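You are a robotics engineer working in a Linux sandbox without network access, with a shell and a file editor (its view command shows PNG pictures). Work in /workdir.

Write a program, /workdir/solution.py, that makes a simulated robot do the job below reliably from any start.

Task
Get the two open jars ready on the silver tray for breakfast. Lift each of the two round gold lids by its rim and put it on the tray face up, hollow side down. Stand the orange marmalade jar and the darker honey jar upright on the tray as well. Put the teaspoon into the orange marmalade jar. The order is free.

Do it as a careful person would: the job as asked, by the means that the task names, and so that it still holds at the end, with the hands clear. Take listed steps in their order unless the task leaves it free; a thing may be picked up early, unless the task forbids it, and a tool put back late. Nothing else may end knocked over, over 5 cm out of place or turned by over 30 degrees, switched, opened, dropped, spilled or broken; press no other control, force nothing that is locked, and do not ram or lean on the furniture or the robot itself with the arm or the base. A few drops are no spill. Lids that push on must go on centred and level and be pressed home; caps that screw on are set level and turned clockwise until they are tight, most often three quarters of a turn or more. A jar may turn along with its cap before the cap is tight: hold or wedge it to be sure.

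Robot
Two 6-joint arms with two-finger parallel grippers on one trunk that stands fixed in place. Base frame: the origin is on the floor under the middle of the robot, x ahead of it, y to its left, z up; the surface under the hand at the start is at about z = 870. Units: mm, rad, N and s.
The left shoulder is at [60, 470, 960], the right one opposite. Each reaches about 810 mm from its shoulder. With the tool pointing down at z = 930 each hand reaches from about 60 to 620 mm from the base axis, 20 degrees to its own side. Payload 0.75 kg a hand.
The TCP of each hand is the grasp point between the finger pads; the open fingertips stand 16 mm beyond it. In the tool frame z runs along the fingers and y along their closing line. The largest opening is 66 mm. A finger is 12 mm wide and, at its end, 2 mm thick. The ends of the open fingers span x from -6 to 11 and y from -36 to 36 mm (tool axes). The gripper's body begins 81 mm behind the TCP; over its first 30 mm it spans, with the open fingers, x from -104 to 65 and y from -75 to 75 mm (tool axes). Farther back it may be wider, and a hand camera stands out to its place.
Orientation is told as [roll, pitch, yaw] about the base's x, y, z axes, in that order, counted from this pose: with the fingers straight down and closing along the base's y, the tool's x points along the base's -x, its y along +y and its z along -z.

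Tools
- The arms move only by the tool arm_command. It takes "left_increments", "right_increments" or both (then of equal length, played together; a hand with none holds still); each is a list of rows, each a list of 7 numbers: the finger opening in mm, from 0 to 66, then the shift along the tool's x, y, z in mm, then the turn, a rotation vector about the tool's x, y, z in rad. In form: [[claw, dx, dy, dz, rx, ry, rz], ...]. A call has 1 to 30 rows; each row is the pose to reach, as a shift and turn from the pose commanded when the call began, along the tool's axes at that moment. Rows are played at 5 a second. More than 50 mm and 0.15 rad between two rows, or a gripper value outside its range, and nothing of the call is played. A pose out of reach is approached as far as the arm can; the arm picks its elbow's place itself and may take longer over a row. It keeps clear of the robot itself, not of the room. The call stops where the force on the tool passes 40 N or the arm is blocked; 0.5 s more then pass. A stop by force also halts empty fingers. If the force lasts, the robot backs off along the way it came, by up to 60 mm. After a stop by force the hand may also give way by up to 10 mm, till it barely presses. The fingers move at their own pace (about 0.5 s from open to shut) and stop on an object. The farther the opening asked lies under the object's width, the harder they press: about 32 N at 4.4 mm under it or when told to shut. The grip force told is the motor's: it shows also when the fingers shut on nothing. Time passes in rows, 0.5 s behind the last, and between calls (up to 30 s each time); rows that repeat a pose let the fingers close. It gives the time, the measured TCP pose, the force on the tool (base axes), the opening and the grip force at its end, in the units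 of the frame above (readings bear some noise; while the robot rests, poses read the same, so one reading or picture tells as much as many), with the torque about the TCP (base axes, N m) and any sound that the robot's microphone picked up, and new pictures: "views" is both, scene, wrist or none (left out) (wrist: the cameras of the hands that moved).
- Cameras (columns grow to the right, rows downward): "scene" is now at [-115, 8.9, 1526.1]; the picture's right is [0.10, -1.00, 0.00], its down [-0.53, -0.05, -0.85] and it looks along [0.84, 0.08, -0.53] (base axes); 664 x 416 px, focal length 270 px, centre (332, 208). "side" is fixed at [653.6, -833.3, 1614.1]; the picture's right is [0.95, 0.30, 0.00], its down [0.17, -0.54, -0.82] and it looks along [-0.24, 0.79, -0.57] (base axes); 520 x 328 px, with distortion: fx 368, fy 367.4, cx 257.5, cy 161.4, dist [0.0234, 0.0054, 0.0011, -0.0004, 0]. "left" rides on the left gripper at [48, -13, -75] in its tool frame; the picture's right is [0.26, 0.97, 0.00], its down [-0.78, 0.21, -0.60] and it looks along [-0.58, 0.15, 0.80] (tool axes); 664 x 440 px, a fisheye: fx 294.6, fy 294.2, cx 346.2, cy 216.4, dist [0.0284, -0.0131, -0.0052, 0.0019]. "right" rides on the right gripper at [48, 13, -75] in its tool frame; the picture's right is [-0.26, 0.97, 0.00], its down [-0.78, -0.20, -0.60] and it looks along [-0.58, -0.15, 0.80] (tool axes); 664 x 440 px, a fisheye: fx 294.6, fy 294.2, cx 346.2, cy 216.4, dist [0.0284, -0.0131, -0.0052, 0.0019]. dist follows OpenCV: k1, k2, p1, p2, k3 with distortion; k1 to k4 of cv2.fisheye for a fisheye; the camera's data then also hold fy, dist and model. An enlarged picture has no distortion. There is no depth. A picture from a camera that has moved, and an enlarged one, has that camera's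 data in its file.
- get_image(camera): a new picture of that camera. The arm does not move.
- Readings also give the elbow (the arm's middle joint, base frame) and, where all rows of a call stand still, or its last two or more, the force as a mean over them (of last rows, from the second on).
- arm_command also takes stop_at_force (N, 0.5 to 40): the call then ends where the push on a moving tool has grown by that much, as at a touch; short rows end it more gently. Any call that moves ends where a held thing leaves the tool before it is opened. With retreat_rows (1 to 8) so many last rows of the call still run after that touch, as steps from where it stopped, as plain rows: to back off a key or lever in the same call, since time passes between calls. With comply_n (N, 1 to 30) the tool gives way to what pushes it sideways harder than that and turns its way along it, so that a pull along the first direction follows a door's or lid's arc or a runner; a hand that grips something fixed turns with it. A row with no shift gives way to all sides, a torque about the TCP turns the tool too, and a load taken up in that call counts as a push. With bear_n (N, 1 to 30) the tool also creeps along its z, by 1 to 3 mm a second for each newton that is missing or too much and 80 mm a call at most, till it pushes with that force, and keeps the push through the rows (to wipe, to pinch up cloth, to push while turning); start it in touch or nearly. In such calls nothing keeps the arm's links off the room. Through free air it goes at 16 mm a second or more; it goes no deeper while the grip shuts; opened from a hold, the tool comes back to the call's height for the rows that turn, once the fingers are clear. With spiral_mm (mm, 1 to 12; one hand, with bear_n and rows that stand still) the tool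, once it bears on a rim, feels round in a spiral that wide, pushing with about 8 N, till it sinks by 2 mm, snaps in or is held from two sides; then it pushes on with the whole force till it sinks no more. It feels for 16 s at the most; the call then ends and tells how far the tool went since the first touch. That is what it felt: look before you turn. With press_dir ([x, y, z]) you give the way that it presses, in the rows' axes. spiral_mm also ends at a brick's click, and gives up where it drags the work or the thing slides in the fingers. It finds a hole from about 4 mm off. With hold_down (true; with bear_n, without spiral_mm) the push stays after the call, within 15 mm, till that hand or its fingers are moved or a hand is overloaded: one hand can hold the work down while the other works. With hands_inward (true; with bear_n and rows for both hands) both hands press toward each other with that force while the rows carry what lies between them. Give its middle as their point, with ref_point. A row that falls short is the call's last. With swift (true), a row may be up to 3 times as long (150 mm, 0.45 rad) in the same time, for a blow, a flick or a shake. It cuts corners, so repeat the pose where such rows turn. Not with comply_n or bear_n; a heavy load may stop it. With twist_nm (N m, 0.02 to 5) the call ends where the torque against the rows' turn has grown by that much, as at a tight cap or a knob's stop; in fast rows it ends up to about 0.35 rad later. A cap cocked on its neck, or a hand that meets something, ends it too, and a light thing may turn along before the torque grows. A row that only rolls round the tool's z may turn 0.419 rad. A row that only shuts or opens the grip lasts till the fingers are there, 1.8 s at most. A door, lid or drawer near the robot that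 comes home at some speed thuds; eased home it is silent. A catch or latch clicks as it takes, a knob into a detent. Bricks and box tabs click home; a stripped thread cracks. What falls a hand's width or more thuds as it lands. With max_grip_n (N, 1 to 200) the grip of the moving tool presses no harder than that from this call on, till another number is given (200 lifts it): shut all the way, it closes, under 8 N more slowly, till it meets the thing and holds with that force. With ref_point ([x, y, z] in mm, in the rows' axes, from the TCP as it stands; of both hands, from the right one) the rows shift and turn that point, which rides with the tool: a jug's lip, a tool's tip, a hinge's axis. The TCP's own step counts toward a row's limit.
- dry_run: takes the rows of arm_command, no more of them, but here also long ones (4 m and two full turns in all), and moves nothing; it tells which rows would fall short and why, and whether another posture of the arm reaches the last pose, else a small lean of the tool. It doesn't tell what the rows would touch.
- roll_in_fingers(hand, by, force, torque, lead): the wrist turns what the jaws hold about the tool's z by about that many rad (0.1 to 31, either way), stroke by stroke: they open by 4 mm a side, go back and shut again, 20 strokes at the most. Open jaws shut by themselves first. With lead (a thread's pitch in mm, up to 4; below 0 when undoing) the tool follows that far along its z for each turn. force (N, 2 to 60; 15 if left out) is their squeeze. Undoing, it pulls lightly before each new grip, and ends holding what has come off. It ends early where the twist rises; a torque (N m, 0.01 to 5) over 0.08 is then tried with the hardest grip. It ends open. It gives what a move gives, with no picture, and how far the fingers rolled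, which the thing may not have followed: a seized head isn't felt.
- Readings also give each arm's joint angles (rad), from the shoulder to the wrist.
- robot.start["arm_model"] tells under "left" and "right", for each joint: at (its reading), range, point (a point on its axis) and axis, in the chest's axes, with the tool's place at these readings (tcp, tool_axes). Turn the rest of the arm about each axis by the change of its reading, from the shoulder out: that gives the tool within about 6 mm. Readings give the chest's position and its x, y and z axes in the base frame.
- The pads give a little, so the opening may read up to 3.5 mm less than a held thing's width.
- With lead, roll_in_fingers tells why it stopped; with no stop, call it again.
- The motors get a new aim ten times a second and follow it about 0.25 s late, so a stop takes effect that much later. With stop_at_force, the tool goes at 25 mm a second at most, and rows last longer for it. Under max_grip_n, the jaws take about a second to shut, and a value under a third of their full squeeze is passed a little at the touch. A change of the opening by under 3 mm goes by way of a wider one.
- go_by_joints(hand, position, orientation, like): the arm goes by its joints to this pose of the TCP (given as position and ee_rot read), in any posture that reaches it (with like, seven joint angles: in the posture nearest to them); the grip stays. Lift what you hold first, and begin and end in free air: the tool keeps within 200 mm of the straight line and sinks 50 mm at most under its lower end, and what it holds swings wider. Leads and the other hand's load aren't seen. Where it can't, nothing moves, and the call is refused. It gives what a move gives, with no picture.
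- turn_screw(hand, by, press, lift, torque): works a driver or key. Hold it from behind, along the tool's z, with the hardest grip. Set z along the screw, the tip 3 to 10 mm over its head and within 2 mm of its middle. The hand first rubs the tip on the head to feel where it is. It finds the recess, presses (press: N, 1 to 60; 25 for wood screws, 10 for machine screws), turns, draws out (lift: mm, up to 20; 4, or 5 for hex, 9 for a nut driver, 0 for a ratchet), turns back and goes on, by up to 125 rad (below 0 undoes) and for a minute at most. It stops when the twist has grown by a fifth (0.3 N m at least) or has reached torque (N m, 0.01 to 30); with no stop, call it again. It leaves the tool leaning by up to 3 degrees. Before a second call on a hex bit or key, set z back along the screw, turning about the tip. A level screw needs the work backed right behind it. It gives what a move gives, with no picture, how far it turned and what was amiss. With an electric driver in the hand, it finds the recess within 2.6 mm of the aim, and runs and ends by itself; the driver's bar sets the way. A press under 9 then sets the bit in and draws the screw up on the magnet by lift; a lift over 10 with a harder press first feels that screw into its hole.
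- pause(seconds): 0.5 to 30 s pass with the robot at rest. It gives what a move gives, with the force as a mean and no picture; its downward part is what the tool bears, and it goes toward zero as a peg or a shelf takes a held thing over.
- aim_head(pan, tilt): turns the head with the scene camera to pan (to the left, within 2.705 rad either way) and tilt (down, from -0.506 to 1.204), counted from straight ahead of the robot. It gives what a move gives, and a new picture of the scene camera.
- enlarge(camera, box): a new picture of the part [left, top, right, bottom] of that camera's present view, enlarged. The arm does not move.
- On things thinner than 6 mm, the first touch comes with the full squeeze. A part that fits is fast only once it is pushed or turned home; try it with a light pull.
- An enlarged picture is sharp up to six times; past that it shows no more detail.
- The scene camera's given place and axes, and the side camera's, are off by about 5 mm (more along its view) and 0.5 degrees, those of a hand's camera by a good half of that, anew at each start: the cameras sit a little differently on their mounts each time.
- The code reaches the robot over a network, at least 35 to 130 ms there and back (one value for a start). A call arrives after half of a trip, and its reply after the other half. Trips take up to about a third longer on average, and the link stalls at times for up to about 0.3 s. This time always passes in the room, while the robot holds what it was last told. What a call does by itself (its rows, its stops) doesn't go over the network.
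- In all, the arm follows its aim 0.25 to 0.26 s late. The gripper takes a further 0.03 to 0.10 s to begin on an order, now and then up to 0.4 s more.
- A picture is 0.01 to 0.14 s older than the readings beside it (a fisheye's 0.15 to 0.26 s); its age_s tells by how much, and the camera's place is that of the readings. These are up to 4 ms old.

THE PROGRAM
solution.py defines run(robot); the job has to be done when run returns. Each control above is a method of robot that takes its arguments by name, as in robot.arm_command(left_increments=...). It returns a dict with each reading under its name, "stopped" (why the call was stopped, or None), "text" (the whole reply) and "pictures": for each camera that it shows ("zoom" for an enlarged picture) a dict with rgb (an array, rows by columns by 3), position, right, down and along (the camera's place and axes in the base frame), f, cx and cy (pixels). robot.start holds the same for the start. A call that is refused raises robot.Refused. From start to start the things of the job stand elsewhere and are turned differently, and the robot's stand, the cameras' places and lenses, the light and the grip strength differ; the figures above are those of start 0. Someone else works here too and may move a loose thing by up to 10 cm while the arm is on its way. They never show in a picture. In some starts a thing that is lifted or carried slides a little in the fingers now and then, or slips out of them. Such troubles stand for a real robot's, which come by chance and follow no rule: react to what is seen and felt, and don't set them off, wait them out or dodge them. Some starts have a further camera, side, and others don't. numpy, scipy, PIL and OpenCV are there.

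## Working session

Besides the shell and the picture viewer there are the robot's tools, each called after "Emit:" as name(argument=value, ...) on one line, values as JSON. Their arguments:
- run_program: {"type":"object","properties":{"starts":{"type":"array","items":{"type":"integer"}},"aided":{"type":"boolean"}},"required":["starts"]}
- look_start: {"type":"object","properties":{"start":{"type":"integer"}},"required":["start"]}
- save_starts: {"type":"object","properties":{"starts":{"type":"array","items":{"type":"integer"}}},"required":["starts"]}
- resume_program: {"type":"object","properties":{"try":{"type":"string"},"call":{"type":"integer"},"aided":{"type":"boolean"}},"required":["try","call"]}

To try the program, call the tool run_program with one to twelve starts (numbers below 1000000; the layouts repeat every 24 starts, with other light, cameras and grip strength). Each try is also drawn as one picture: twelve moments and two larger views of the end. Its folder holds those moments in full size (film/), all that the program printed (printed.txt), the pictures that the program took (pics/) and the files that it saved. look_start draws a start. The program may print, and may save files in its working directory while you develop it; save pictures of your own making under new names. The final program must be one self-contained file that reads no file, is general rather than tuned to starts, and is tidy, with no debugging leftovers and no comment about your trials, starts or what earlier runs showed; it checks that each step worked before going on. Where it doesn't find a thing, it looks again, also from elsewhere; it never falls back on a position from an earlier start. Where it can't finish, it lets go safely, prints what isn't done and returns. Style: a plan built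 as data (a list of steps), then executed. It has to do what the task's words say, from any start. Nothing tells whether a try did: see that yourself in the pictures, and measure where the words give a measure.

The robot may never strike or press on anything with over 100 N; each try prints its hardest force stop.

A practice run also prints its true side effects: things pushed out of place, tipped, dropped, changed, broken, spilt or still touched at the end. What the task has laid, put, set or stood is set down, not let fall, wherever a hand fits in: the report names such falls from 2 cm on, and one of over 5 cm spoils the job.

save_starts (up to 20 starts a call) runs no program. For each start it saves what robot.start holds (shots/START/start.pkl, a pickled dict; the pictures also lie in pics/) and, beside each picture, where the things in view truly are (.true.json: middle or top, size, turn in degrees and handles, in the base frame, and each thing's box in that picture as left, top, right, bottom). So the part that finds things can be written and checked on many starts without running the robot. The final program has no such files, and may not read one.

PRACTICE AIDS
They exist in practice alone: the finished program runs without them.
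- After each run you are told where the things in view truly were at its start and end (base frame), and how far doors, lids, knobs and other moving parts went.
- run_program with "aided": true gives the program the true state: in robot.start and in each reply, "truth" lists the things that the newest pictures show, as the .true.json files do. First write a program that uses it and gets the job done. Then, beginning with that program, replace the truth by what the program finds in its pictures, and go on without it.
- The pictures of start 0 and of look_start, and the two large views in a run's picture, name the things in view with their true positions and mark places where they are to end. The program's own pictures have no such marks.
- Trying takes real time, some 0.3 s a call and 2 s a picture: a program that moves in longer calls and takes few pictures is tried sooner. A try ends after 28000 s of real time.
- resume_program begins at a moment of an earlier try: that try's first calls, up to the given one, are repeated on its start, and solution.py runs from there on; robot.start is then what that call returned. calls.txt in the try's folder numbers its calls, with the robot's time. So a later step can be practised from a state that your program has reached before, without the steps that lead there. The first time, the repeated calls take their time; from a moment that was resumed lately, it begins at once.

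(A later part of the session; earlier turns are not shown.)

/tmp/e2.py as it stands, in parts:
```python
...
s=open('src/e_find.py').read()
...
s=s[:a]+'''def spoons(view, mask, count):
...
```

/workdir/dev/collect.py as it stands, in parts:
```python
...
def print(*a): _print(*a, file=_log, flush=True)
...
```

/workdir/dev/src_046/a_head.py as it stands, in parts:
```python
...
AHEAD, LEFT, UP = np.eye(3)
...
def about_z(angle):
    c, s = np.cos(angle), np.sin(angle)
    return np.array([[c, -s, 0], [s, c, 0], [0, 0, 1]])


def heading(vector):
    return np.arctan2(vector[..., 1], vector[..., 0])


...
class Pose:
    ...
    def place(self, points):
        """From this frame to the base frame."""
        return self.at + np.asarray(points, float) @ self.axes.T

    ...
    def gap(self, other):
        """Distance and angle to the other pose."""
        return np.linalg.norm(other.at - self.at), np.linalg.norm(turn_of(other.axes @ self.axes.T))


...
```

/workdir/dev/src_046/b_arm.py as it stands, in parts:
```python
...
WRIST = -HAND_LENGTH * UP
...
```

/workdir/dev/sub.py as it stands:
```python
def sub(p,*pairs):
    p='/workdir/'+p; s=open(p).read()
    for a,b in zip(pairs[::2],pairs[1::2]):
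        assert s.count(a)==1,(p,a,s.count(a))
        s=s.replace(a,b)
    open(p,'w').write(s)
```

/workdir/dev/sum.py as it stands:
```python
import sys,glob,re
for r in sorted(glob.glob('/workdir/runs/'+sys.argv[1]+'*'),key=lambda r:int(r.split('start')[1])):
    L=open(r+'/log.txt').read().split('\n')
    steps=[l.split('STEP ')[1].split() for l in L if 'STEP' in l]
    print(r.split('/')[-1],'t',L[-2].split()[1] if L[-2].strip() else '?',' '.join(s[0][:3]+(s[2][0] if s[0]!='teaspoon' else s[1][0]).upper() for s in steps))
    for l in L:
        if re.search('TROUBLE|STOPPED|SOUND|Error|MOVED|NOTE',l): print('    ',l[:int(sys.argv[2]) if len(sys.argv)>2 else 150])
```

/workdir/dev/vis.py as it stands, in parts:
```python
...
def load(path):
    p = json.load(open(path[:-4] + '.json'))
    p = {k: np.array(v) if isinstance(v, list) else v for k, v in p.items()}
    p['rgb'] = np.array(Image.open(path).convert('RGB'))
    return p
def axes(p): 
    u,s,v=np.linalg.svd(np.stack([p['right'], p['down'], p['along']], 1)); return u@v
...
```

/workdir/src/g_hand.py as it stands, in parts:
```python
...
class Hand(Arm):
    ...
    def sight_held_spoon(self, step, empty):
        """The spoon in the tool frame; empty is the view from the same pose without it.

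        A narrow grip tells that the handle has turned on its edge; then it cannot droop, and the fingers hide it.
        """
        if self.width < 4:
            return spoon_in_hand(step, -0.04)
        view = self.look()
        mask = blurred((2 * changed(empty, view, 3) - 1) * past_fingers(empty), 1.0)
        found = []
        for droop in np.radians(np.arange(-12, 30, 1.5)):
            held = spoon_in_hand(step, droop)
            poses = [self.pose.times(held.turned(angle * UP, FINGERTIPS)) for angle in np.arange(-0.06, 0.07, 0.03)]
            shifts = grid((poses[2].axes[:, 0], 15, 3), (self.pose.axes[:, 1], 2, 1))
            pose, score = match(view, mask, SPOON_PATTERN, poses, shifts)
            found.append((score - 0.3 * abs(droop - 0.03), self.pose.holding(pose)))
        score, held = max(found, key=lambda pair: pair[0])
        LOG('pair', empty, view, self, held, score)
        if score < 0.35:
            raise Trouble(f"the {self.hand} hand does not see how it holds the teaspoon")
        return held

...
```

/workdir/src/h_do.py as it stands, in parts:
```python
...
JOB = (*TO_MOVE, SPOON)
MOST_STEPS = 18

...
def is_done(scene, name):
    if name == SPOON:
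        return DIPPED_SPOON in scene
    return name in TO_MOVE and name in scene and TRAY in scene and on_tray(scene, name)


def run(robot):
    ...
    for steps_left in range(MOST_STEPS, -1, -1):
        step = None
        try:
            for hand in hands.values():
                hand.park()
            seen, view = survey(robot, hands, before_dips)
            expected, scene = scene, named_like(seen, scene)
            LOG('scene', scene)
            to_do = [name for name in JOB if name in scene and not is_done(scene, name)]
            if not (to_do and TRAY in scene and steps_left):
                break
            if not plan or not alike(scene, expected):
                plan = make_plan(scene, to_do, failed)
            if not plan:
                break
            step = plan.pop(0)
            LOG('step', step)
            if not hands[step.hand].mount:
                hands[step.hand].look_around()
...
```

View /workdir/dev/m.png

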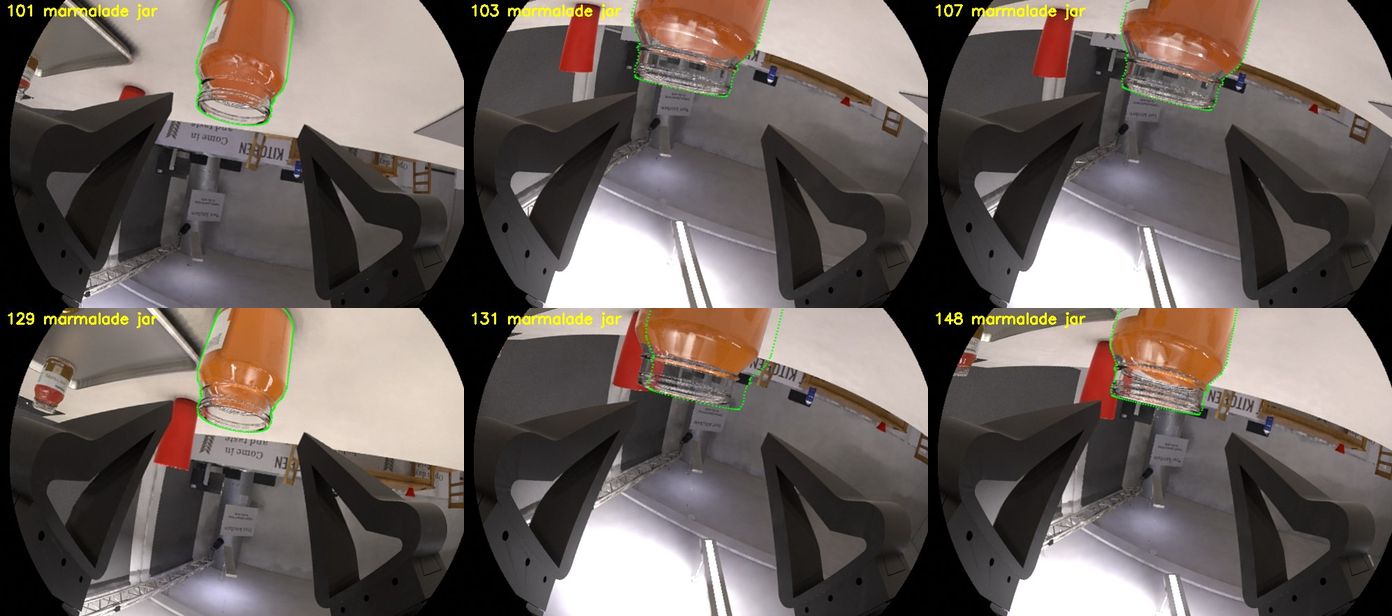

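```bash
cd /workdir && cat > dev/ev33.py <<'E'
exec(open('/workdir/dev/common.py').read())
rows=[]
for r in sorted(glob.glob('/workdir/runs/04[5-9]_*')):
    fs=sorted(glob.glob(r+'/s[0-9]*.pkl')); S=[(int(f[-7:-4]),pickle.load(open(f,'rb'))) for f in fs]
    for (i,a),(j,b) in zip(S,S[1:]):
        if j-i==2 and a['name']==b['name'] and a['support']>.55 and b['support']>.55:
            A,B=Pose(*a['tool']),Pose(*b['tool']); fa,fb=Pose(*a['found']),Pose(*b['found'])
            d=B.place(WRIST)-A.place(WRIST)
            if np.linalg.norm(d)<20 or A.at[2]>1100: continue
            Z=about_z(heading(A.axes[:,2]))
            rows.append(np.r_[(fb.place(99*UP)-fa.place(99*UP))@Z,(d-fa.axes@d)@Z,d@Z,np.degrees(A.gap(B)[1])])
R=np.array(rows)
for nm,m in (('same pitch',R[:,9]<4),('changed',R[:,9]>=4)):
    X=R[m]; print(nm,len(X),'rms obs',np.sqrt((X[:,:3]**2).mean(0)),'rms resid',np.sqrt(((X[:,:3]-X[:,3:6])**2).mean(0)),'slope',[round(X[:,k]@X[:,3+k]/(X[:,3+k]@X[:,3+k]),2) for k in range(3)],'mean',X[:,:3].mean(0))
print(R[R[:,9]>14].round(1))
E
python dev/ev33.py
```

```text
same pitch 78 rms obs [1.  1.2 1.1] rms resid [1.3 1.7 1.1] slope [np.float64(-0.0), np.float64(-0.25), np.float64(0.45)] mean [ 0.4 -0.2  0.1]
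changed 56 rms obs [2.1 5.1 0.7] rms resid [3.2 3.3 0.9] slope [np.float64(0.18), np.float64(1.18), np.float64(0.19)] mean [ 0.6 -1.1 -0.3]
[[   2.4   -5.5   -0.3   -3.5   -0.6    0.8  -27.1   -1.6 -104.9   30.4]
 [   4.8    2.1   -1.     1.7    2.1   -0.5  -17.5   -1.2  -66.6   20. ]
 [   5.1   -0.2   -1.2    3.2   -0.5   -1.1  -21.5   -0.9  -68.5   20.9]
 [   0.    -1.4    0.2   -2.1   -3.5    0.5  -19.1   -0.3  -72.8   20.3]
 [  -7.5    6.1   -0.5   -5.7    6.9    1.2  -27.2    2.  -109.4   30.4]
 [   1.5   -8.7    0.1   -0.    -2.4    0.   -19.1   -2.2  -70.1   20.9]
 [   1.5   -1.3   -0.1   -1.    -0.6    0.3  -18.8   -0.5  -69.3   20.1]
 [   3.2   -7.5   -0.2   -0.9   -3.     0.3  -30.4   -2.3 -103.8   30.7]
 [   0.3   -4.     0.6   -1.4   -1.3    0.4  -18.4   -1.8  -70.2   19.6]
 [   1.5    3.    -1.1   -1.5    6.6    0.2  -31.9    0.2 -104.5   31.1]
 [   0.     0.4   -0.2   -5.2    0.1    1.2  -27.4   -1.3 -109.2   30.7]
 [   0.3    0.2   -0.6   -5.7    0.3    1.3  -27.3   -1.  -108.1   30.8]
 [  -0.2    2.    -0.5   -3.    -1.9    0.5  -13.1   -1.4  -70.4   19.4]
 [   1.2    3.3   -1.5   -1.3    5.6    0.2  -16.5    1.9  -70.    20.8]
 [  -6.1    5.4    0.    -6.7    6.8    1.3  -26.1    1.7 -108.    30.1]
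 [   1.8   -8.6    0.3   -0.1   -2.6    0.   -21.5   -1.5  -71.    21. ]
 [   1.5  -10.5   -0.2   -0.6   -3.9    0.2  -30.8   -1.9 -104.1   30.4]
 [   0.5    0.2   -0.4   -5.3    0.2    1.1  -25.4   -0.2 -107.3   30.3]
 [   1.9   -0.4    0.1   -1.3   -2.     0.3  -18.4   -0.1  -68.9   19.5]
 [  -2.4    6.3    0.2   -3.9    4.5    0.8  -17.1    2.3  -73.9   20.4]
 [   0.3   -8.8   -0.4   -2.5   -4.7    0.5  -28.5    0.7 -105.5   29.9]
 [   0.     1.6    0.1   -5.5   -0.6    1.1  -25.     0.9 -106.3   30. ]
 [   1.2  -12.     0.    -3.    -3.9    0.8  -28.6   -2.8 -104.1   30.4]
 [   1.2   -9.2    0.5   -6.3   -0.8    1.3  -25.9   -2.5 -107.8   30.3]
 [   1.7  -10.4   -0.4   -0.7   -7.     0.2  -19.8   -3.9  -70.8   20.8]
 [  -0.   -13.4   -0.7   -2.   -11.5    0.1  -27.8   -1.9 -103.1   30. ]
 [   1.9   -9.1   -0.5   -1.7   -7.7    0.3  -16.    -3.2  -69.4   20.1]
 [  -1.5   -9.7    0.4   -4.6    0.6    0.8  -15.4   -3.3  -75.3   20.6]
 [  -2.3    0.7    0.9   -8.2   -0.3    1.5  -24.4    1.7 -108.9   29.7]
 [   1.9    6.3   -0.5   -2.     4.8    0.6  -29.7    2.9 -105.5   30.3]
 [  -0.2    2.6    0.5   -7.    -2.1    0.7  -12.2    3.8  -73.6   20. ]]
```

```bash
cd /workdir && cp -r src dev/src_048 && python - <<'E'
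exec(open('dev/sub.py').read())
sub('src/g_hand.py','np.arange(-12, 30, 1.5)','np.arange(-6, 22, 1.5)','score - 0.3 * abs(droop - 0.03)','score - 0.4 * abs(droop - 0.03)')
sub('src/h_do.py','MOST_STEPS = 18','MOST_STEPS, MOST_FAILURES = 18, 6',
'''            to_do = [name for name in JOB if name in scene and not is_done(scene, name)]
''','''            to_do = [name for name in JOB if name in scene and not is_done(scene, name)
                     and sum(step.name == name for step in failed) < MOST_FAILURES]
''')
E
sh dev/build.sh
```

```text
(no output)
```

Emit:
run_program(starts=[94,95,96,97,98,99,100,101,102,103,104,105], aided=true)

```text
start 94: the program ran to its end; ended at 342 s after 177 calls; force stops 0; side effects: none; picture: runs/050_start94/film.png
truly, at the start (base frame, mm): lid middle [470.0, 361.0, 877.0], turned -180.0 degrees; baking tray middle [560.0, 101.0, 879.0], turned -90.0 degrees; lid middle [470.0, -159.0, 877.0], turned -180.0 degrees; honey jar middle [695.0, -215.0, 918.0], turned -108.0 degrees; orange marmalade jar middle [714.0, 420.0, 921.0], turned -158.0 degrees; teaspoon middle [357.0, 38.0, 877.0], turned -55.0 degrees; hob power key middle [399.0, -675.0, 874.0], slid to -0.0 (shut 0.0, open 2.0); hob minus key middle [399.0, -715.0, 874.0], slid to -0.0 (shut 0.0, open 2.0); hob plus key middle [399.0, -755.0, 874.0], slid to -0.0 (shut 0.0, open 2.0)
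truly, at the end (base frame, mm): lid middle [531.0, 180.0, 881.0], turned 163.0 degrees; baking tray middle [560.0, 101.0, 879.0], turned -90.0 degrees; lid middle [486.0, -4.0, 881.0], turned -169.0 degrees; honey jar middle [562.0, -2.0, 922.0], turned -89.0 degrees; orange marmalade jar middle [605.0, 96.0, 925.0], turned 173.0 degrees; teaspoon middle [616.0, 97.0, 943.0], turned 111.0 degrees; hob power key middle [399.0, -675.0, 874.0], slid to -0.0 (shut 0.0, open 2.0); hob minus key middle [399.0, -715.0, 874.0], slid to -0.0 (shut 0.0, open 2.0); hob plus key middle [399.0, -755.0, 874.0], slid to -0.0 (shut 0.0, open 2.0); hob one zone key middle [399.0, -815.0, 874.0], slid to -0.0 (shut 0.0, open 2.0); hob two zone key middle [399.0, -855.0, 874.0], slid to -0.0 (shut 0.0, open 2.0); hob three zone key middle [399.0, -895.0, 874.0], slid to -0.0 (shut 0.0, open 2.0)
truly, parts that move: hob power key slides from 0 (shut) to 2 (open) mm: -0 at the start, -0 to -0 on the way, -0 at the end; hob minus key slides from 0 (shut) to 2 (open) mm: -0 at the start, -0 to -0 on the way, -0 at the end; hob plus key slides from 0 (shut) to 2 (open) mm: -0 at the start, -0 to -0 on the way, -0 at the end; hob one zone key slides from 0 (shut) to 2 (open) mm: -0 at the start, -0 to -0 on the way, -0 at the end; hob two zone key slides from 0 (shut) to 2 (open) mm: -0 at the start, -0 to -0 on the way, -0 at the end; hob three zone key slides from 0 (shut) to 2 (open) mm: -0 at the start, -0 to -0 on the way, -0 at the end; island upper wide drawer slides from 0 (shut) to 430 (open) mm: 0 at the start, 0 to 0 on the way, 0 at the end
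Lids and jars are on the tray, the teaspoon is in the marmalade.

start 95: the program ran to its end; ended at 336 s after 168 calls; force stops 0; side effects: none; picture: runs/050_start95/film.png
truly, at the start (base frame, mm): lid middle [470.0, 149.0, 877.0], turned 180.0 degrees; baking tray middle [586.0, -125.0, 879.0], turned 3.0 degrees; lid middle [470.0, -371.0, 877.0], turned 180.0 degrees; honey jar middle [667.0, -487.0, 918.0], turned -66.0 degrees; orange marmalade jar middle [706.0, 170.0, 921.0], turned 79.0 degrees; teaspoon middle [338.0, 113.0, 877.0], turned -152.0 degrees
truly, at the end (base frame, mm): lid middle [455.0, -78.0, 881.0], turned 164.0 degrees; baking tray middle [587.0, -125.0, 879.0], turned 3.0 degrees; lid middle [502.0, -158.0, 881.0], turned -158.0 degrees; honey jar middle [621.0, -164.0, 922.0], turned -34.0 degrees; orange marmalade jar middle [537.0, -65.0, 925.0], turned 56.0 degrees; teaspoon middle [543.0, -66.0, 944.0], turned 167.0 degrees; hob power key middle [399.0, -875.0, 874.0], slid to -0.0 (shut 0.0, open 2.0); hob minus key middle [399.0, -915.0, 874.0], slid to -0.0 (shut 0.0, open 2.0)
truly, parts that move: hob power key slides from 0 (shut) to 2 (open) mm: -0 at the start, -0 to -0 on the way, -0 at the end; hob minus key slides from 0 (shut) to 2 (open) mm: -0 at the start, -0 to -0 on the way, -0 at the end; island upper wide drawer slides from 0 (shut) to 430 (open) mm: 0 at the start, 0 to 0 on the way, 0 at the end
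Lids and jars are on the tray, the teaspoon is in the marmalade.

start 96: the program ran to its end; ended at 345 s after 182 calls; force stops 0; side effects: none; picture: runs/050_start96/film.png
truly, at the start (base frame, mm): lid middle [470.0, 356.0, 877.0], turned -180.0 degrees; baking tray middle [560.0, 96.0, 879.0], turned -90.0 degrees; lid middle [470.0, -164.0, 877.0], turned -180.0 degrees; honey jar middle [660.0, -283.0, 918.0], turned -17.0 degrees; orange marmalade jar middle [702.0, 359.0, 921.0], turned 30.0 degrees; teaspoon middle [361.0, 286.0, 877.0], turned -111.0 degrees; hob power key middle [399.0, -775.0, 874.0], slid to -0.0 (shut 0.0, open 2.0)
truly, at the end (base frame, mm): lid middle [527.0, 118.0, 881.0], turned 158.0 degrees; baking tray middle [560.0, 97.0, 879.0], turned -90.0 degrees; lid middle [530.0, 8.0, 881.0], turned -172.0 degrees; honey jar middle [613.0, -26.0, 922.0], turned 4.0 degrees; orange marmalade jar middle [614.0, 178.0, 925.0], turned 13.0 degrees; teaspoon middle [622.0, 181.0, 944.0], turned 173.0 degrees; hob power key middle [399.0, -775.0, 874.0], slid to -0.0 (shut 0.0, open 2.0); hob minus key middle [399.0, -815.0, 874.0], slid to -0.0 (shut 0.0, open 2.0); hob plus key middle [399.0, -855.0, 874.0], slid to -0.0 (shut 0.0, open 2.0); hob one zone key middle [399.0, -915.0, 874.0], slid to -0.0 (shut 0.0, open 2.0)
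truly, parts that move: hob power key slides from 0 (shut) to 2 (open) mm: -0 at the start, -0 to -0 on the way, -0 at the end; hob minus key slides from 0 (shut) to 2 (open) mm: -0 at the start, -0 to -0 on the way, -0 at the end; hob plus key slides from 0 (shut) to 2 (open) mm: -0 at the start, -0 to -0 on the way, -0 at the end; hob one zone key slides from 0 (shut) to 2 (open) mm: -0 at the start, -0 to -0 on the way, -0 at the end; island upper wide drawer slides from 0 (shut) to 430 (open) mm: 0 at the start, 0 to 0 on the way, 0 at the end
Lids and jars are on the tray, the teaspoon is in the marmalade.

start 97: the program ran to its end; ended at 326 s after 175 calls; force stops 0; side effects: none; picture: runs/050_start97/film.png
truly, at the start (base frame, mm): lid middle [470.0, 274.0, 877.0], turned -180.0 degrees; baking tray middle [560.0, 14.0, 879.0], turned -90.0 degrees; lid middle [470.0, -246.0, 877.0], turned -180.0 degrees; honey jar middle [619.0, -357.0, 918.0], turned 115.0 degrees; orange marmalade jar middle [709.0, 302.0, 921.0], turned -144.0 degrees; teaspoon middle [325.0, 20.0, 877.0], turned -54.0 degrees; hob power key middle [399.0, -775.0, 874.0], slid to -0.0 (shut 0.0, open 2.0)
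truly, at the end (base frame, mm): lid middle [503.0, 123.0, 881.0], turned 167.0 degrees; baking tray middle [561.0, 14.0, 879.0], turned -90.0 degrees; lid middle [537.0, -78.0, 881.0], turned -168.0 degrees; honey jar middle [623.0, -102.0, 922.0], turned 138.0 degrees; orange marmalade jar middle [564.0, 21.0, 925.0], turned -175.0 degrees; teaspoon middle [574.0, 15.0, 944.0], turned 106.0 degrees; hob power key middle [399.0, -775.0, 874.0], slid to -0.0 (shut 0.0, open 2.0); hob minus key middle [399.0, -815.0, 874.0], slid to -0.0 (shut 0.0, open 2.0); hob plus key middle [399.0, -855.0, 874.0], slid to -0.0 (shut 0.0, open 2.0); hob one zone key middle [399.0, -915.0, 874.0], slid to -0.0 (shut 0.0, open 2.0)
truly, parts that move: hob power key slides from 0 (shut) to 2 (open) mm: -0 at the start, -0 to -0 on the way, -0 at the end; hob minus key slides from 0 (shut) to 2 (open) mm: -0 at the start, -0 to -0 on the way, -0 at the end; hob plus key slides from 0 (shut) to 2 (open) mm: -0 at the start, -0 to -0 on the way, -0 at the end; hob one zone key slides from 0 (shut) to 2 (open) mm: -0 at the start, -0 to -0 on the way, -0 at the end; island upper wide drawer slides from 0 (shut) to 430 (open) mm: 0 at the start, 0 to 0 on the way, 0 at the end
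Lids and jars are on the tray, the teaspoon is in the marmalade.

start 98: the program ran to its end; ended at 962 s after 373 calls; force stops 0; side effects: none; picture: runs/050_start98/film.png
truly, at the start (base frame, mm): lid middle [470.0, 164.0, 877.0], turned 180.0 degrees; baking tray middle [596.0, -141.0, 879.0], turned -3.0 degrees; lid middle [470.0, -356.0, 877.0], turned 180.0 degrees; honey jar middle [666.0, -478.0, 918.0], turned -40.0 degrees; orange marmalade jar middle [724.0, 230.0, 921.0], turned -118.0 degrees; teaspoon middle [316.0, 86.0, 877.0], turned 72.0 degrees
truly, at the end (base frame, mm): lid middle [473.0, -90.0, 881.0], turned 163.0 degrees; baking tray middle [596.0, -141.0, 879.0], turned -3.0 degrees; lid middle [466.0, -188.0, 881.0], turned -161.0 degrees; honey jar middle [611.0, -171.0, 922.0], turned -13.0 degrees; orange marmalade jar middle [593.0, -90.0, 925.0], turned -177.0 degrees; teaspoon middle [316.0, 86.0, 877.0], turned 72.0 degrees; hob power key middle [399.0, -925.0, 874.0], slid to -0.0 (shut 0.0, open 2.0)
truly, parts that move: hob power key slides from 0 (shut) to 2 (open) mm: -0 at the start, -0 to -0 on the way, -0 at the end; island upper wide drawer slides from 0 (shut) to 430 (open) mm: 0 at the start, 0 to 0 on the way, 0 at the end
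Not done: teaspoon

start 99: the program ran to its end; ended at 438 s after 224 calls; force stops 0; side effects: none; picture: runs/050_start99/film.png
truly, at the start (base frame, mm): lid middle [470.0, -39.0, 877.0], turned -180.0 degrees; baking tray middle [560.0, -299.0, 879.0], turned -90.0 degrees; lid middle [470.0, -559.0, 877.0], turned -180.0 degrees; honey jar middle [740.0, -561.0, 918.0], turned -34.0 degrees; orange marmalade jar middle [627.0, 76.0, 921.0], turned 118.0 degrees; teaspoon middle [310.0, -279.0, 877.0], turned 61.0 degrees
truly, at the end (base frame, mm): lid middle [535.0, -191.0, 881.0], turned 164.0 degrees; baking tray middle [560.0, -299.0, 879.0], turned -90.0 degrees; lid middle [517.0, -377.0, 881.0], turned -157.0 degrees; honey jar middle [610.0, -401.0, 922.0], turned -16.0 degrees; orange marmalade jar middle [612.0, -273.0, 925.0], turned 64.0 degrees; teaspoon middle [621.0, -276.0, 944.0], turned -158.0 degrees
truly, parts that move: island upper wide drawer slides from 0 (shut) to 430 (open) mm: 0 at the start, 0 to 0 on the way, 0 at the end
Lids and jars are on the tray, the teaspoon is in the marmalade.

start 100: the program ran to its end; ended at 402 s after 214 calls; force stops 0; side effects: none; picture: runs/050_start100/film.png
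truly, at the start (base frame, mm): lid middle [470.0, 200.0, 877.0], turned 180.0 degrees; baking tray middle [560.0, -60.0, 879.0], turned -90.0 degrees; lid middle [470.0, -320.0, 877.0], turned 180.0 degrees; honey jar middle [639.0, -460.0, 918.0], turned 69.0 degrees; orange marmalade jar middle [579.0, 256.0, 921.0], turned -62.0 degrees; teaspoon middle [340.0, 93.0, 877.0], turned -159.0 degrees
truly, at the end (base frame, mm): lid middle [507.0, 48.0, 881.0], turned 167.0 degrees; baking tray middle [560.0, -60.0, 879.0], turned -90.0 degrees; lid middle [510.0, -174.0, 881.0], turned -167.0 degrees; honey jar middle [608.0, -172.0, 922.0], turned 104.0 degrees; orange marmalade jar middle [503.0, -46.0, 925.0], turned -89.0 degrees; teaspoon middle [508.0, -54.0, 944.0], turned 171.0 degrees; hob power key middle [399.0, -925.0, 874.0], slid to -0.0 (shut 0.0, open 2.0)
truly, parts that move: hob power key slides from 0 (shut) to 2 (open) mm: -0 at the start, -0 to -0 on the way, -0 at the end; island upper wide drawer slides from 0 (shut) to 430 (open) mm: 0 at the start, 0 to 0 on the way, 0 at the end
Not done: teaspoon (not found)

start 101: the program ran to its end; ended at 319 s after 170 calls; force stops 0; side effects: none; picture: runs/050_start101/film.png
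truly, at the start (base frame, mm): lid middle [470.0, 205.0, 877.0], turned 180.0 degrees; baking tray middle [560.0, -55.0, 879.0], turned -90.0 degrees; lid middle [470.0, -315.0, 877.0], turned 180.0 degrees; honey jar middle [584.0, -445.0, 918.0], turned 123.0 degrees; orange marmalade jar middle [624.0, 350.0, 921.0], turned -155.0 degrees; teaspoon middle [327.0, -49.0, 877.0], turned 44.0 degrees
truly, at the end (base frame, mm): lid middle [534.0, 24.0, 881.0], turned 169.0 degrees; baking tray middle [560.0, -55.0, 879.0], turned -90.0 degrees; lid middle [511.0, -169.0, 881.0], turned -167.0 degrees; honey jar middle [612.0, -166.0, 922.0], turned 147.0 degrees; orange marmalade jar middle [511.0, -81.0, 925.0], turned 167.0 degrees; teaspoon middle [521.0, -79.0, 944.0], turned -111.0 degrees; hob power key middle [399.0, -875.0, 874.0], slid to -0.0 (shut 0.0, open 2.0); hob minus key middle [399.0, -915.0, 874.0], slid to -0.0 (shut 0.0, open 2.0)
truly, parts that move: hob power key slides from 0 (shut) to 2 (open) mm: -0 at the start, -0 to -0 on the way, -0 at the end; hob minus key slides from 0 (shut) to 2 (open) mm: -0 at the start, -0 to -0 on the way, -0 at the end; island upper wide drawer slides from 0 (shut) to 430 (open) mm: 0 at the start, 0 to 0 on the way, 0 at the end
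Lids and jars are on the tray, the teaspoon is in the marmalade.

start 102: the program ran to its end; ended at 366 s after 197 calls; force stops 0; side effects: none; picture: runs/050_start102/film.png
truly, at the start (base frame, mm): lid middle [470.0, 142.0, 877.0], turned 180.0 degrees; baking tray middle [584.0, -129.0, 879.0], turned 91.0 degrees; lid middle [470.0, -378.0, 877.0], turned 180.0 degrees; honey jar middle [557.0, -466.0, 918.0], turned 18.0 degrees; orange marmalade jar middle [615.0, 244.0, 921.0], turned 155.0 degrees; teaspoon middle [340.0, 38.0, 877.0], turned 170.0 degrees
truly, at the end (base frame, mm): lid middle [530.0, -246.0, 881.0], turned 132.0 degrees; baking tray middle [584.0, -129.0, 879.0], turned 91.0 degrees; lid middle [558.0, -162.0, 881.0], turned -161.0 degrees; honey jar middle [627.0, -243.0, 922.0], turned 39.0 degrees; orange marmalade jar middle [522.0, -23.0, 925.0], turned 130.0 degrees; teaspoon middle [529.0, -28.0, 944.0], turned 164.0 degrees
truly, parts that move: island upper wide drawer slides from 0 (shut) to 430 (open) mm: 0 at the start, 0 to 0 on the way, 0 at the end
Lids and jars are on the tray, the teaspoon is in the marmalade.

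start 103: the program ran to its end; ended at 328 s after 174 calls; force stops 0; side effects: none; picture: runs/050_start103/film.png
truly, at the start (base frame, mm): lid middle [470.0, 212.0, 877.0], turned 180.0 degrees; baking tray middle [560.0, -48.0, 879.0], turned -90.0 degrees; lid middle [470.0, -308.0, 877.0], turned 180.0 degrees; honey jar middle [746.0, -283.0, 918.0], turned -2.0 degrees; orange marmalade jar middle [734.0, 234.0, 921.0], turned -39.0 degrees; teaspoon middle [318.0, 116.0, 877.0], turned 47.0 degrees
truly, at the end (base frame, mm): lid middle [504.0, 60.0, 881.0], turned 169.0 degrees; baking tray middle [560.0, -48.0, 879.0], turned -90.0 degrees; lid middle [528.0, -73.0, 881.0], turned -163.0 degrees; honey jar middle [594.0, -167.0, 922.0], turned 13.0 degrees; orange marmalade jar middle [591.0, -2.0, 925.0], turned -62.0 degrees; teaspoon middle [598.0, -8.0, 944.0], turned 109.0 degrees; hob power key middle [399.0, -875.0, 874.0], slid to -0.0 (shut 0.0, open 2.0); hob minus key middle [399.0, -915.0, 874.0], slid to -0.0 (shut 0.0, open 2.0)
truly, parts that move: hob power key slides from 0 (shut) to 2 (open) mm: -0 at the start, -0 to -0 on the way, -0 at the end; hob minus key slides from 0 (shut) to 2 (open) mm: -0 at the start, -0 to -0 on the way, -0 at the end; island upper wide drawer slides from 0 (shut) to 430 (open) mm: 0 at the start, 0 to 0 on the way, 0 at the end
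Lids and jars are on the tray, the teaspoon is in the marmalade.

start 104: the program ran to its end; ended at 393 s after 207 calls; force stops 0; side effects: none; picture: runs/050_start104/film.png
truly, at the start (base frame, mm): lid middle [470.0, 453.0, 877.0], turned -180.0 degrees; baking tray middle [560.0, 193.0, 879.0], turned -90.0 degrees; lid middle [470.0, -67.0, 877.0], turned -180.0 degrees; honey jar middle [562.0, -149.0, 918.0], turned 68.0 degrees; orange marmalade jar middle [734.0, 457.0, 921.0], turned 32.0 degrees; teaspoon middle [366.0, 151.0, 877.0], turned -89.0 degrees
truly, at the end (base frame, mm): lid middle [530.0, 216.0, 881.0], turned 155.0 degrees; baking tray middle [560.0, 193.0, 879.0], turned -90.0 degrees; lid middle [535.0, 80.0, 881.0], turned -167.0 degrees; honey jar middle [610.0, 133.0, 922.0], turned 121.0 degrees; orange marmalade jar middle [596.0, 291.0, 925.0], turned 16.0 degrees; teaspoon middle [601.0, 283.0, 943.0], turned -164.0 degrees; hob power key middle [399.0, -825.0, 874.0], slid to -0.0 (shut 0.0, open 2.0); hob minus key middle [399.0, -865.0, 874.0], slid to -0.0 (shut 0.0, open 2.0); hob plus key middle [399.0, -905.0, 874.0], slid to -0.0 (shut 0.0, open 2.0)
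truly, parts that move: hob power key slides from 0 (shut) to 2 (open) mm: -0 at the start, -0 to -0 on the way, -0 at the end; hob minus key slides from 0 (shut) to 2 (open) mm: -0 at the start, -0 to -0 on the way, -0 at the end; hob plus key slides from 0 (shut) to 2 (open) mm: -0 at the start, -0 to -0 on the way, -0 at the end; island upper wide drawer slides from 0 (shut) to 430 (open) mm: 0 at the start, 0 to 0 on the way, 0 at the end
Lids and jars are on the tray, the teaspoon is in the marmalade.

start 105: the program ran to its end; ended at 378 s after 191 calls; force stops 0; side effects: none; picture: runs/050_start105/film.png
truly, at the start (base frame, mm): lid middle [470.0, 240.0, 877.0], turned -180.0 degrees; baking tray middle [560.0, -20.0, 879.0], turned -90.0 degrees; lid middle [470.0, -280.0, 877.0], turned -180.0 degrees; honey jar middle [637.0, -335.0, 918.0], turned -61.0 degrees; orange marmalade jar middle [560.0, 316.0, 921.0], turned 70.0 degrees; teaspoon middle [359.0, 206.0, 877.0], turned -91.0 degrees
truly, at the end (base frame, mm): lid middle [531.0, 5.0, 881.0], turned 165.0 degrees; baking tray middle [560.0, -20.0, 879.0], turned -90.0 degrees; lid middle [506.0, -131.0, 881.0], turned -168.0 degrees; honey jar middle [608.0, -130.0, 922.0], turned -43.0 degrees; orange marmalade jar middle [600.0, 88.0, 925.0], turned 48.0 degrees; teaspoon middle [608.0, 90.0, 945.0], turned -168.0 degrees
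truly, parts that move: island upper wide drawer slides from 0 (shut) to 430 (open) mm: 0 at the start, 0 to 0 on the way, 0 at the end
Lids and jars are on the tray, the teaspoon is in the marmalade.
```

```bash
cd /workdir; python dev/sum.py 050 170; grep -n -A14 -m1 'STEP teaspoon' runs/050_start98/log.txt | cut -c1-220;  grep -A40 -m1 'STEP teaspoon' runs/050_start100/log.txt | cut -c1-260
```

```text
050_start94 t 341 secL honR marL firR teaL
050_start95 t 335 firR honR marL secL teaL
     150   297 MOVED teaspoon [338.0, 113.0, 877.0] -> [339.0, 111.0, 877.0] yaw -152.0 -> -151.0 tilt 5
     158   314 MOVED orange marmalade jar [527.0, -65.0, 925.0] -> [533.0, -65.0, 926.0] yaw 55.0 -> 57.0 tilt 2
     159   316 MOVED orange marmalade jar [533.0, -65.0, 926.0] -> [537.0, -65.0, 925.0] yaw 57.0 -> 56.0 tilt 0
050_start96 t 345 firR secL marL honR teaL
     109   198 NOTE missing ['marmalade jar']
     143   262 NOTE missing ['marmalade jar']
050_start97 t 325 firR marL secL honR teaL
     156   285 MOVED teaspoon [325.0, 20.0, 877.0] -> [326.0, 21.0, 877.0] yaw -54.0 -> -55.0 tilt 5
050_start98 t 962 firR honR secL marL marR honR honR honR honR honR honR firR honR honR honR honR honR honR
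     150   288 MOVED orange marmalade jar [350.0, -34.0, 921.0] -> [353.0, -31.0, 922.0] yaw -159.0 -> -157.0 tilt 0
     181   363 TROUBLE the right hand does not see the honey jar where it was
     198   412 TROUBLE the right hand does not see the honey jar where it was
     215   469 TROUBLE the right hand does not see the honey jar where it was
     232   526 TROUBLE the right hand does not see the honey jar where it was
     243   570 TROUBLE the right hand does not see the honey jar where it was
     254   619 TROUBLE the right hand does not see the honey jar where it was
     305   717 TROUBLE the right hand does not see the honey jar where it was
     316   763 TROUBLE the right hand does not see the honey jar where it was
     327   811 TROUBLE the right hand does not see the honey jar where it was
     346   864 TROUBLE the right hand does not see the honey jar where it was
     357   910 TROUBLE the right hand does not see the honey jar where it was
     368   956 TROUBLE the right hand does not see the honey jar where it was
050_start99 t 438 firR secR honR marL marR teaR teaR
     178   345 MOVED teaspoon [310.0, -279.0, 877.0] -> [371.0, -265.0, 877.0] yaw 61.0 -> 59.0 tilt 18
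     182   351 TROUBLE the right hand does not see the teaspoon where it was
     205   398 MOVED teaspoon [371.0, -265.0, 877.0] -> [374.0, -267.0, 878.0] yaw 59.0 -> 57.0 tilt 10
050_start100 t 402 secL honR marL firR honR teaL
      51    99 STOPPED stopped in row 19 (right hand): the held thing left the tool; the commanded pose is now the measured one
      55   108 TROUBLE the right arm was stopped: stopped in row 19 (right hand): the held thing left the tool; the commanded pose is now the measured one
     174   319 MOVED teaspoon [340.0, 93.0, 877.0] -> [341.0, 91.0, 877.0] yaw -159.0 -> -159.0 tilt 5
     192   356 NOTE missing ['teaspoon']
     195   363 NOTE missing ['teaspoon']
     198   368 NOTE missing ['teaspoon']
     206   382 NOTE missing ['teaspoon']
     206   382 NOTE missing ['teaspoon']
     206   382 NOTE missing ['teaspoon']
     214   402 NOTE missing ['teaspoon']
     214   402 NOTE missing ['teaspoon']
     214   402 NOTE missing ['teaspoon']
050_start101 t 319 honR secL firR marL teaR
050_start102 t 365 firR marL honR secL secR teaL
050_start103 t 328 firR marL secL honR teaL
050_start104 t 393 secL firL marL honR honL teaL
     189   355 MOVED teaspoon [366.0, 151.0, 877.0] -> [365.0, 151.0, 877.0] yaw -89.0 -> -88.0 tilt 5
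050_start105 t 378 honR secL marL firR teaL teaL
      96   188 NOTE missing ['marmalade jar']
     128   242 NOTE missing ['marmalade jar']
     142   276 MOVED teaspoon [359.0, 206.0, 877.0] -> [332.0, 129.0, 877.0] yaw -91.0 -> -94.0 tilt 18
     146   282 TROUBLE the left hand does not see the teaspoon where it was
     151   290 NOTE missing ['marmalade jar']
153   279 STEP teaspoon left 0 0.0 0.0 -51
156   294  sight marmalade jar sup 0.82 vis 1.00 cov 0.80 at [496.4 -53.4 884.4] moved [-20.8  -8.8  14.4] tilt [-1.4  2.2] mount 1.00 true [503.0, -46.0] foot [874.0, 977.0] tilt 0 yaw -89.0
158   296  sight marmalade jar sup 0.97 vis 1.00 cov 0.83 at [496.5 -56.2 885.5] moved [ 0.1 -2.8  1. ] tilt [-2.7  2.8] mount 1.00 true [503.0, -46.0] foot [874.0, 977.0] tilt 0 yaw -89.0
163   305  spoon 0.58 [333.  81. 872.] moved [-17. -14.   2.] yaw -156.7 true [340.0, 93.0] foot [870.0, 884.0] tilt 0 yaw -159.0
165   307  spoon 0.71 [334.  84. 872.] moved [1. 3. 0.] yaw -156.7 true [340.0, 93.0] foot [870.0, 884.0] tilt 0 yaw -159.0
172   316   touch [  0.6  -3.4  -7.2 -11.1 -15.2 -15.4 -15.5]
174   319 MOVED teaspoon [340.0, 93.0, 877.0] -> [341.0, 91.0, 877.0] yaw -159.0 -> -159.0 tilt 5
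174   319   spoon gripped err [ 0.9  0.2 -0.9] deg [-0.1 -0.7 -0.1] w 8.1 F [11.  -0.5  1.3] q [-0.86, 0.52, 1.39, 0.0, 1.21, 1.88]
175   321   look spoon lifted true [341.0, 91.0] foot [897.0, 914.0] tilt 4 yaw -158.0
178   329   pair 1.02 tilt 72 [ 3. -0. 16.] true [526.0, -56.0] foot [1012.0, 1153.0] tilt 73 yaw 154.0
179   331   dip err [-0.1 -0.2 -1.9] deg [0.1 0.3 0.1] w 8.1 F [5.3 1.3 6.8] q [-0.84, 0.57, 1.09, -0.0, 0.17, 2.97]
179   331   look dip true [525.0, -61.0] foot [983.0, 1123.0] tilt 73 yaw 153.0
180   331   below 0.79 area 1051
181   333   dip err [-0.2  0.2 -1.1] deg [ 0.1 -0.   0.1] w 8.1 F [24.6 -0.1  1.1] q [-0.85, 0.55, 1.23, -0.0, 0.04, 2.97]
181   333   look dip true [513.0, -59.0] foot [950.0, 1090.0] tilt 73 yaw 153.0
182   336   dip err [-0.1 -0.7  1.3] deg [ 0.1  0.  -0.2] w 8.1 F [ 3.4 -0.8  6.8] q [-0.86, 0.61, 1.35, 0.0, -0.15, 2.97]
182   336   look dip true [507.0, -60.0] foot [884.0, 1024.0] tilt 73 yaw 152.0
186   343   look spoon left true [505.0, -57.0] foot [874.0, 1015.0] tilt 76 yaw 161.0
192   356 NOTE missing ['teaspoon']
195   363 NOTE missing ['teaspoon']
198   368 NOTE missing ['teaspoon']
206   382 NOTE missing ['teaspoon']
206   382 NOTE missing ['teaspoon']
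206   382 NOTE missing ['teaspoon']
214   402 NOTE missing ['teaspoon']
214   402 NOTE missing ['teaspoon']
214   402 NOTE missing ['teaspoon']
214   402 scene cup [864. -10.] mar [518. -45.][15.  1.] sec [521.  51.][14.  3.] hon [ 620. -172.][12.  0.] fir [ 521. -173.][11.  1.] tra [570. -60.][10.  0.] 0.99 /0.79/1.0 0.66 /0.70/1.0 0.75 /0.81/1.0 0.94 /1.00/1.0 0.93 /1.00/1.0 0.49 0.49/0.94/0.00 0.49
```

```bash
cd /workdir && grep -E 'STEP|scene|sight hon' runs/050_start98/log.txt | cut -c1-250 | sed -n 1,32p; grep ' scene' runs/050_start100/log.txt | tail -1 | cut -c150-900
```

```text
  7    12 scene hon [ 689. -500.][ 23. -22.] tra [ 608. -156.][ 12. -15.] sec [480. 155.][10. -9.] fir [ 485. -373.][ 15. -17.] mar [738. 223.][14. -7.] cup [870. -57.] tea [325.  77.][ 9. -9.] 0.98 /0.87/1.0 0.57 /0.77/1.0 0.53 /0.82/1.0 0.95 /1.00/
  7    12 STEP first lid right 25 0.0 0 [ 522.5 -178.9  870. ]
 38    88 scene hon [ 689. -500.][ 23. -22.] tra [ 608. -154.][ 12. -13.] sec [480. 155.][10. -9.] fir [ 526. -173.][ 17. -13.] mar [738. 223.][14. -7.] cup [870. -57.] tea [325.  75.][  9. -11.] 0.98 /0.88/1.0 0.58 /0.77/1.0 0.52 /0.80/1.0 0.9 /1.00
 38    88 STEP honey jar right 45 0.0 0 [ 633.4 -199.6  870. ]
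 41    97  sight honey jar sup 0.93 vis 0.80 cov 0.50 at [ 659.4 -477.2  858.1] moved [-29.8  22.5 -11.9] tilt [2.7 0.3] mount 1.00 true [666.0, -478.0] foot [870.0, 966.0] tilt 0 yaw -40.0
 43    99  sight honey jar sup 0.89 vis 1.00 cov 0.44 at [ 659.3 -477.9  856.4] moved [-0.1 -0.7 -1.8] tilt [1.7 0.6] mount 1.00 true [666.0, -478.0] foot [870.0, 966.0] tilt 0 yaw -40.0
 45   101  sight honey jar sup 0.90 vis 0.82 cov 0.43 at [ 663.2 -477.3  859.1] moved [3.9 0.6 2.7] tilt [0.6 0.6] mount 1.00 true [666.0, -478.0] foot [870.0, 966.0] tilt 0 yaw -40.0
 47   102  sight honey jar sup 0.92 vis 0.68 cov 0.46 at [ 664.8 -477.2  859.4] moved [1.5 0.1 0.3] tilt [0.5 0.8] mount 1.00 true [666.0, -478.0] foot [870.0, 966.0] tilt 0 yaw -40.0
 69   142 scene hon [ 630. -184.][ 19. -13.] tra [ 608. -154.][ 12. -13.] sec [480. 155.][10. -9.] fir [ 526. -173.][ 17. -13.] mar [738. 223.][14. -7.] cup [870. -57.] tea [325.  75.][  9. -11.] 0.98 /0.88/1.0 0.58 /0.77/1.0 0.54 /0.82/1.0 0.9 /1.00
 69   142 STEP second lid left 45 0.0 0 [485.6 -92.5 870. ]
102   195 scene hon [ 630. -184.][ 19. -13.] tra [ 608. -154.][ 12. -13.] fir [ 526. -173.][ 17. -13.] sec [ 489. -102.][ 16. -12.] mar [738. 223.][14. -7.] cup [870. -57.] tea [325.  75.][  9. -11.] 0.98 /0.88/1.0 0.58 /0.77/1.0 0.54 /0.82/1.0 0.91 
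102   195 STEP marmalade jar left 65 0.0 90 [365. -40. 870.]
138   266 scene hon [ 630. -184.][ 19. -13.] tra [ 610. -156.][ 14. -15.] fir [ 526. -173.][ 17. -13.] sec [ 489. -103.][ 16. -13.] mar [341. -43.][-9. -9.] cup [870. -57.] tea [325.  75.][  9. -11.] 0.98 /0.88/1.0 0.69 /0.51/1.0 0.54 /0.82/1.0 0.91 
138   266 STEP marmalade jar right 45 0.0 0 [571.5 -97.6 870. ]
169   321 scene hon [ 630. -184.][ 19. -13.] tra [ 610. -156.][ 14. -15.] fir [ 526. -173.][ 17. -13.] sec [ 489. -102.][ 16. -12.] mar [ 632. -104.][ 39. -14.] cup [870. -57.] tea [325.  75.][  9. -11.] 0.98 /0.88/1.0 0.68 /0.44/1.0 0.54 /0.75/0.8 0
169   321 STEP honey jar right 75 0.5 0 [ 690.5 -217.   870. ]
172   350  sight honey jar sup 0.64 vis 1.00 cov 0.47 at [ 600.2 -167.3  867. ] moved [-30.1  16.9  -3. ] tilt [ 2.  -1.5] mount 1.00 true [611.0, -171.0] foot [874.0, 970.0] tilt 0 yaw -13.0
174   352  sight honey jar sup 0.62 vis 1.00 cov 0.48 at [ 600.1 -168.   865.9] moved [-0.1 -0.7 -1.2] tilt [ 1.6 -1. ] mount 1.00 true [611.0, -171.0] foot [874.0, 970.0] tilt 0 yaw -13.0
176   354  sight honey jar sup 0.56 vis 0.84 cov 0.45 at [ 603.2 -167.6  867.7] moved [3.2 0.4 1.8] tilt [ 1.1 -0.8] mount 1.00 true [611.0, -171.0] foot [874.0, 970.0] tilt 0 yaw -13.0
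178   357  sight honey jar sup 0.31 vis 0.48 cov 0.38 at [ 601.8 -168.7  876.7] moved [-1.5 -1.1  9. ] tilt [ 1.2 -1. ] mount 1.00 true [611.0, -171.0] foot [874.0, 970.0] tilt 0 yaw -13.0
186   370 scene hon [ 630. -184.][ 19. -13.] tra [ 610. -156.][ 14. -15.] fir [ 526. -173.][ 17. -13.] sec [ 489. -102.][ 16. -12.] mar [ 632. -104.][ 39. -14.] cup [870. -57.] tea [325.  75.][  9. -11.] 0.98 /0.87/1.0 0.68 /0.45/1.0 0.53 /0.75/0.8 0
186   370 STEP honey jar right 65 0.5 0 [ 690.5 -217.   870. ]
189   400  sight honey jar sup 0.63 vis 1.00 cov 0.48 at [ 599.7 -166.9  867.1] moved [-30.6  17.2  -2.9] tilt [ 1.8 -1.5] mount 1.00 true [611.0, -171.0] foot [874.0, 970.0] tilt 0 yaw -13.0
191   402  sight honey jar sup 0.65 vis 1.00 cov 0.49 at [ 599.5 -167.1  865.9] moved [-0.3 -0.1 -1.2] tilt [ 1.6 -1. ] mount 1.00 true [611.0, -171.0] foot [874.0, 970.0] tilt 0 yaw -13.0
193   404  sight honey jar sup 0.54 vis 0.85 cov 0.49 at [ 603.4 -167.6  867.7] moved [ 4.  -0.6  1.8] tilt [ 1.3 -0.2] mount 1.00 true [611.0, -171.0] foot [874.0, 970.0] tilt 0 yaw -13.0
195   406  sight honey jar sup 0.31 vis 0.29 cov 0.25 at [ 599.7 -163.4  867.3] moved [-3.8  4.2 -0.4] tilt [ 1.4 -0.8] mount 1.00 true [611.0, -171.0] foot [874.0, 970.0] tilt 0 yaw -13.0
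203   420 scene hon [ 630. -184.][ 19. -13.] tra [ 610. -156.][ 14. -15.] fir [ 526. -173.][ 17. -13.] sec [ 489. -102.][ 16. -12.] mar [ 632. -104.][ 39. -14.] cup [870. -57.] tea [325.  75.][  9. -11.] 0.98 /0.88/1.0 0.68 /0.43/1.0 0.54 /0.77/0.8 0
203   420 STEP honey jar right 75 0.5 0 [ 690.5 -217.   870. ]
206   456  sight honey jar sup 0.62 vis 1.00 cov 0.49 at [ 600.  -167.   867.2] moved [-30.4  17.2  -2.8] tilt [ 1.7 -1.4] mount 1.00 true [611.0, -171.0] foot [874.0, 970.0] tilt 0 yaw -13.0
208   458  sight honey jar sup 0.67 vis 1.00 cov 0.49 at [ 599.8 -167.5  865.5] moved [-0.2 -0.5 -1.7] tilt [ 1.9 -0.1] mount 1.00 true [611.0, -171.0] foot [874.0, 970.0] tilt 0 yaw -13.0
210   461  sight honey jar sup 0.55 vis 0.84 cov 0.45 at [ 603.5 -168.3  867.8] moved [ 3.6 -0.8  2.2] tilt [ 1.6 -0.2] mount 1.00 true [611.0, -171.0] foot [874.0, 970.0] tilt 0 yaw -13.0
212   463  sight honey jar sup 0.31 vis 0.48 cov 0.38 at [ 601.  -168.4  877.2] moved [-2.5 -0.1  9.4] tilt [ 1.6 -0.6] mount 1.00 true [611.0, -171.0] foot [874.0, 970.0] tilt 0 yaw -13.0
.][10.  0.] 0.99 /0.79/1.0 0.66 /0.70/1.0 0.75 /0.81/1.0 0.94 /1.00/1.0 0.93 /1.00/1.0 0.49 0.49/0.94/0.00 0.49/0.00/0.55 H0.45 F0.17 0.99 /0.71/1.0 0.66 /0.74/1.0 0.73 /0.85/1.0 0.95 /1.00/1.0 0.94 /1.00/1.0 0.49 0.99 /0.79/1.0 0.67 /0.72/1.0 0.76 /0.78/1.0 0.96 /1.00/1.0 0.91 /1.00/1.0 0.49 0.55/0.96/0.05 0.60/0.00/0.51 0.52 0.25 0.2 0.99 /0.86/1.0 0.46 0.24 0.47/0.94/0.00 0.47/0.96/0.00 0.94 /0.84/1.0 0.53 /0.32/1.0 0.2 0.64 0.64 0.26 0.71/0.99/0.04 0.31/0.84/0.00 0.30/0.97/0.00 0.24/0.92/0.00 0.27/0.87/0.00 0.25/0.88/0.00 0.56/0.98/0.00 0.25/0.95/0.00 0.97 /0.79/1.0 0.67 /0.42/1.0 0.2 0.99 /1.00/1.0 0.99 /1.00/1.0 0.29 0.66/1.00/0.88 0.44/0.64/0.15 0.87/0.99/0.04 0.35/0.97/0.00 0.29/0.88/0.80 0.48 0.61 /0.44/1.0 0.2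 0.96 /1.00/1.0 0.68 /
```

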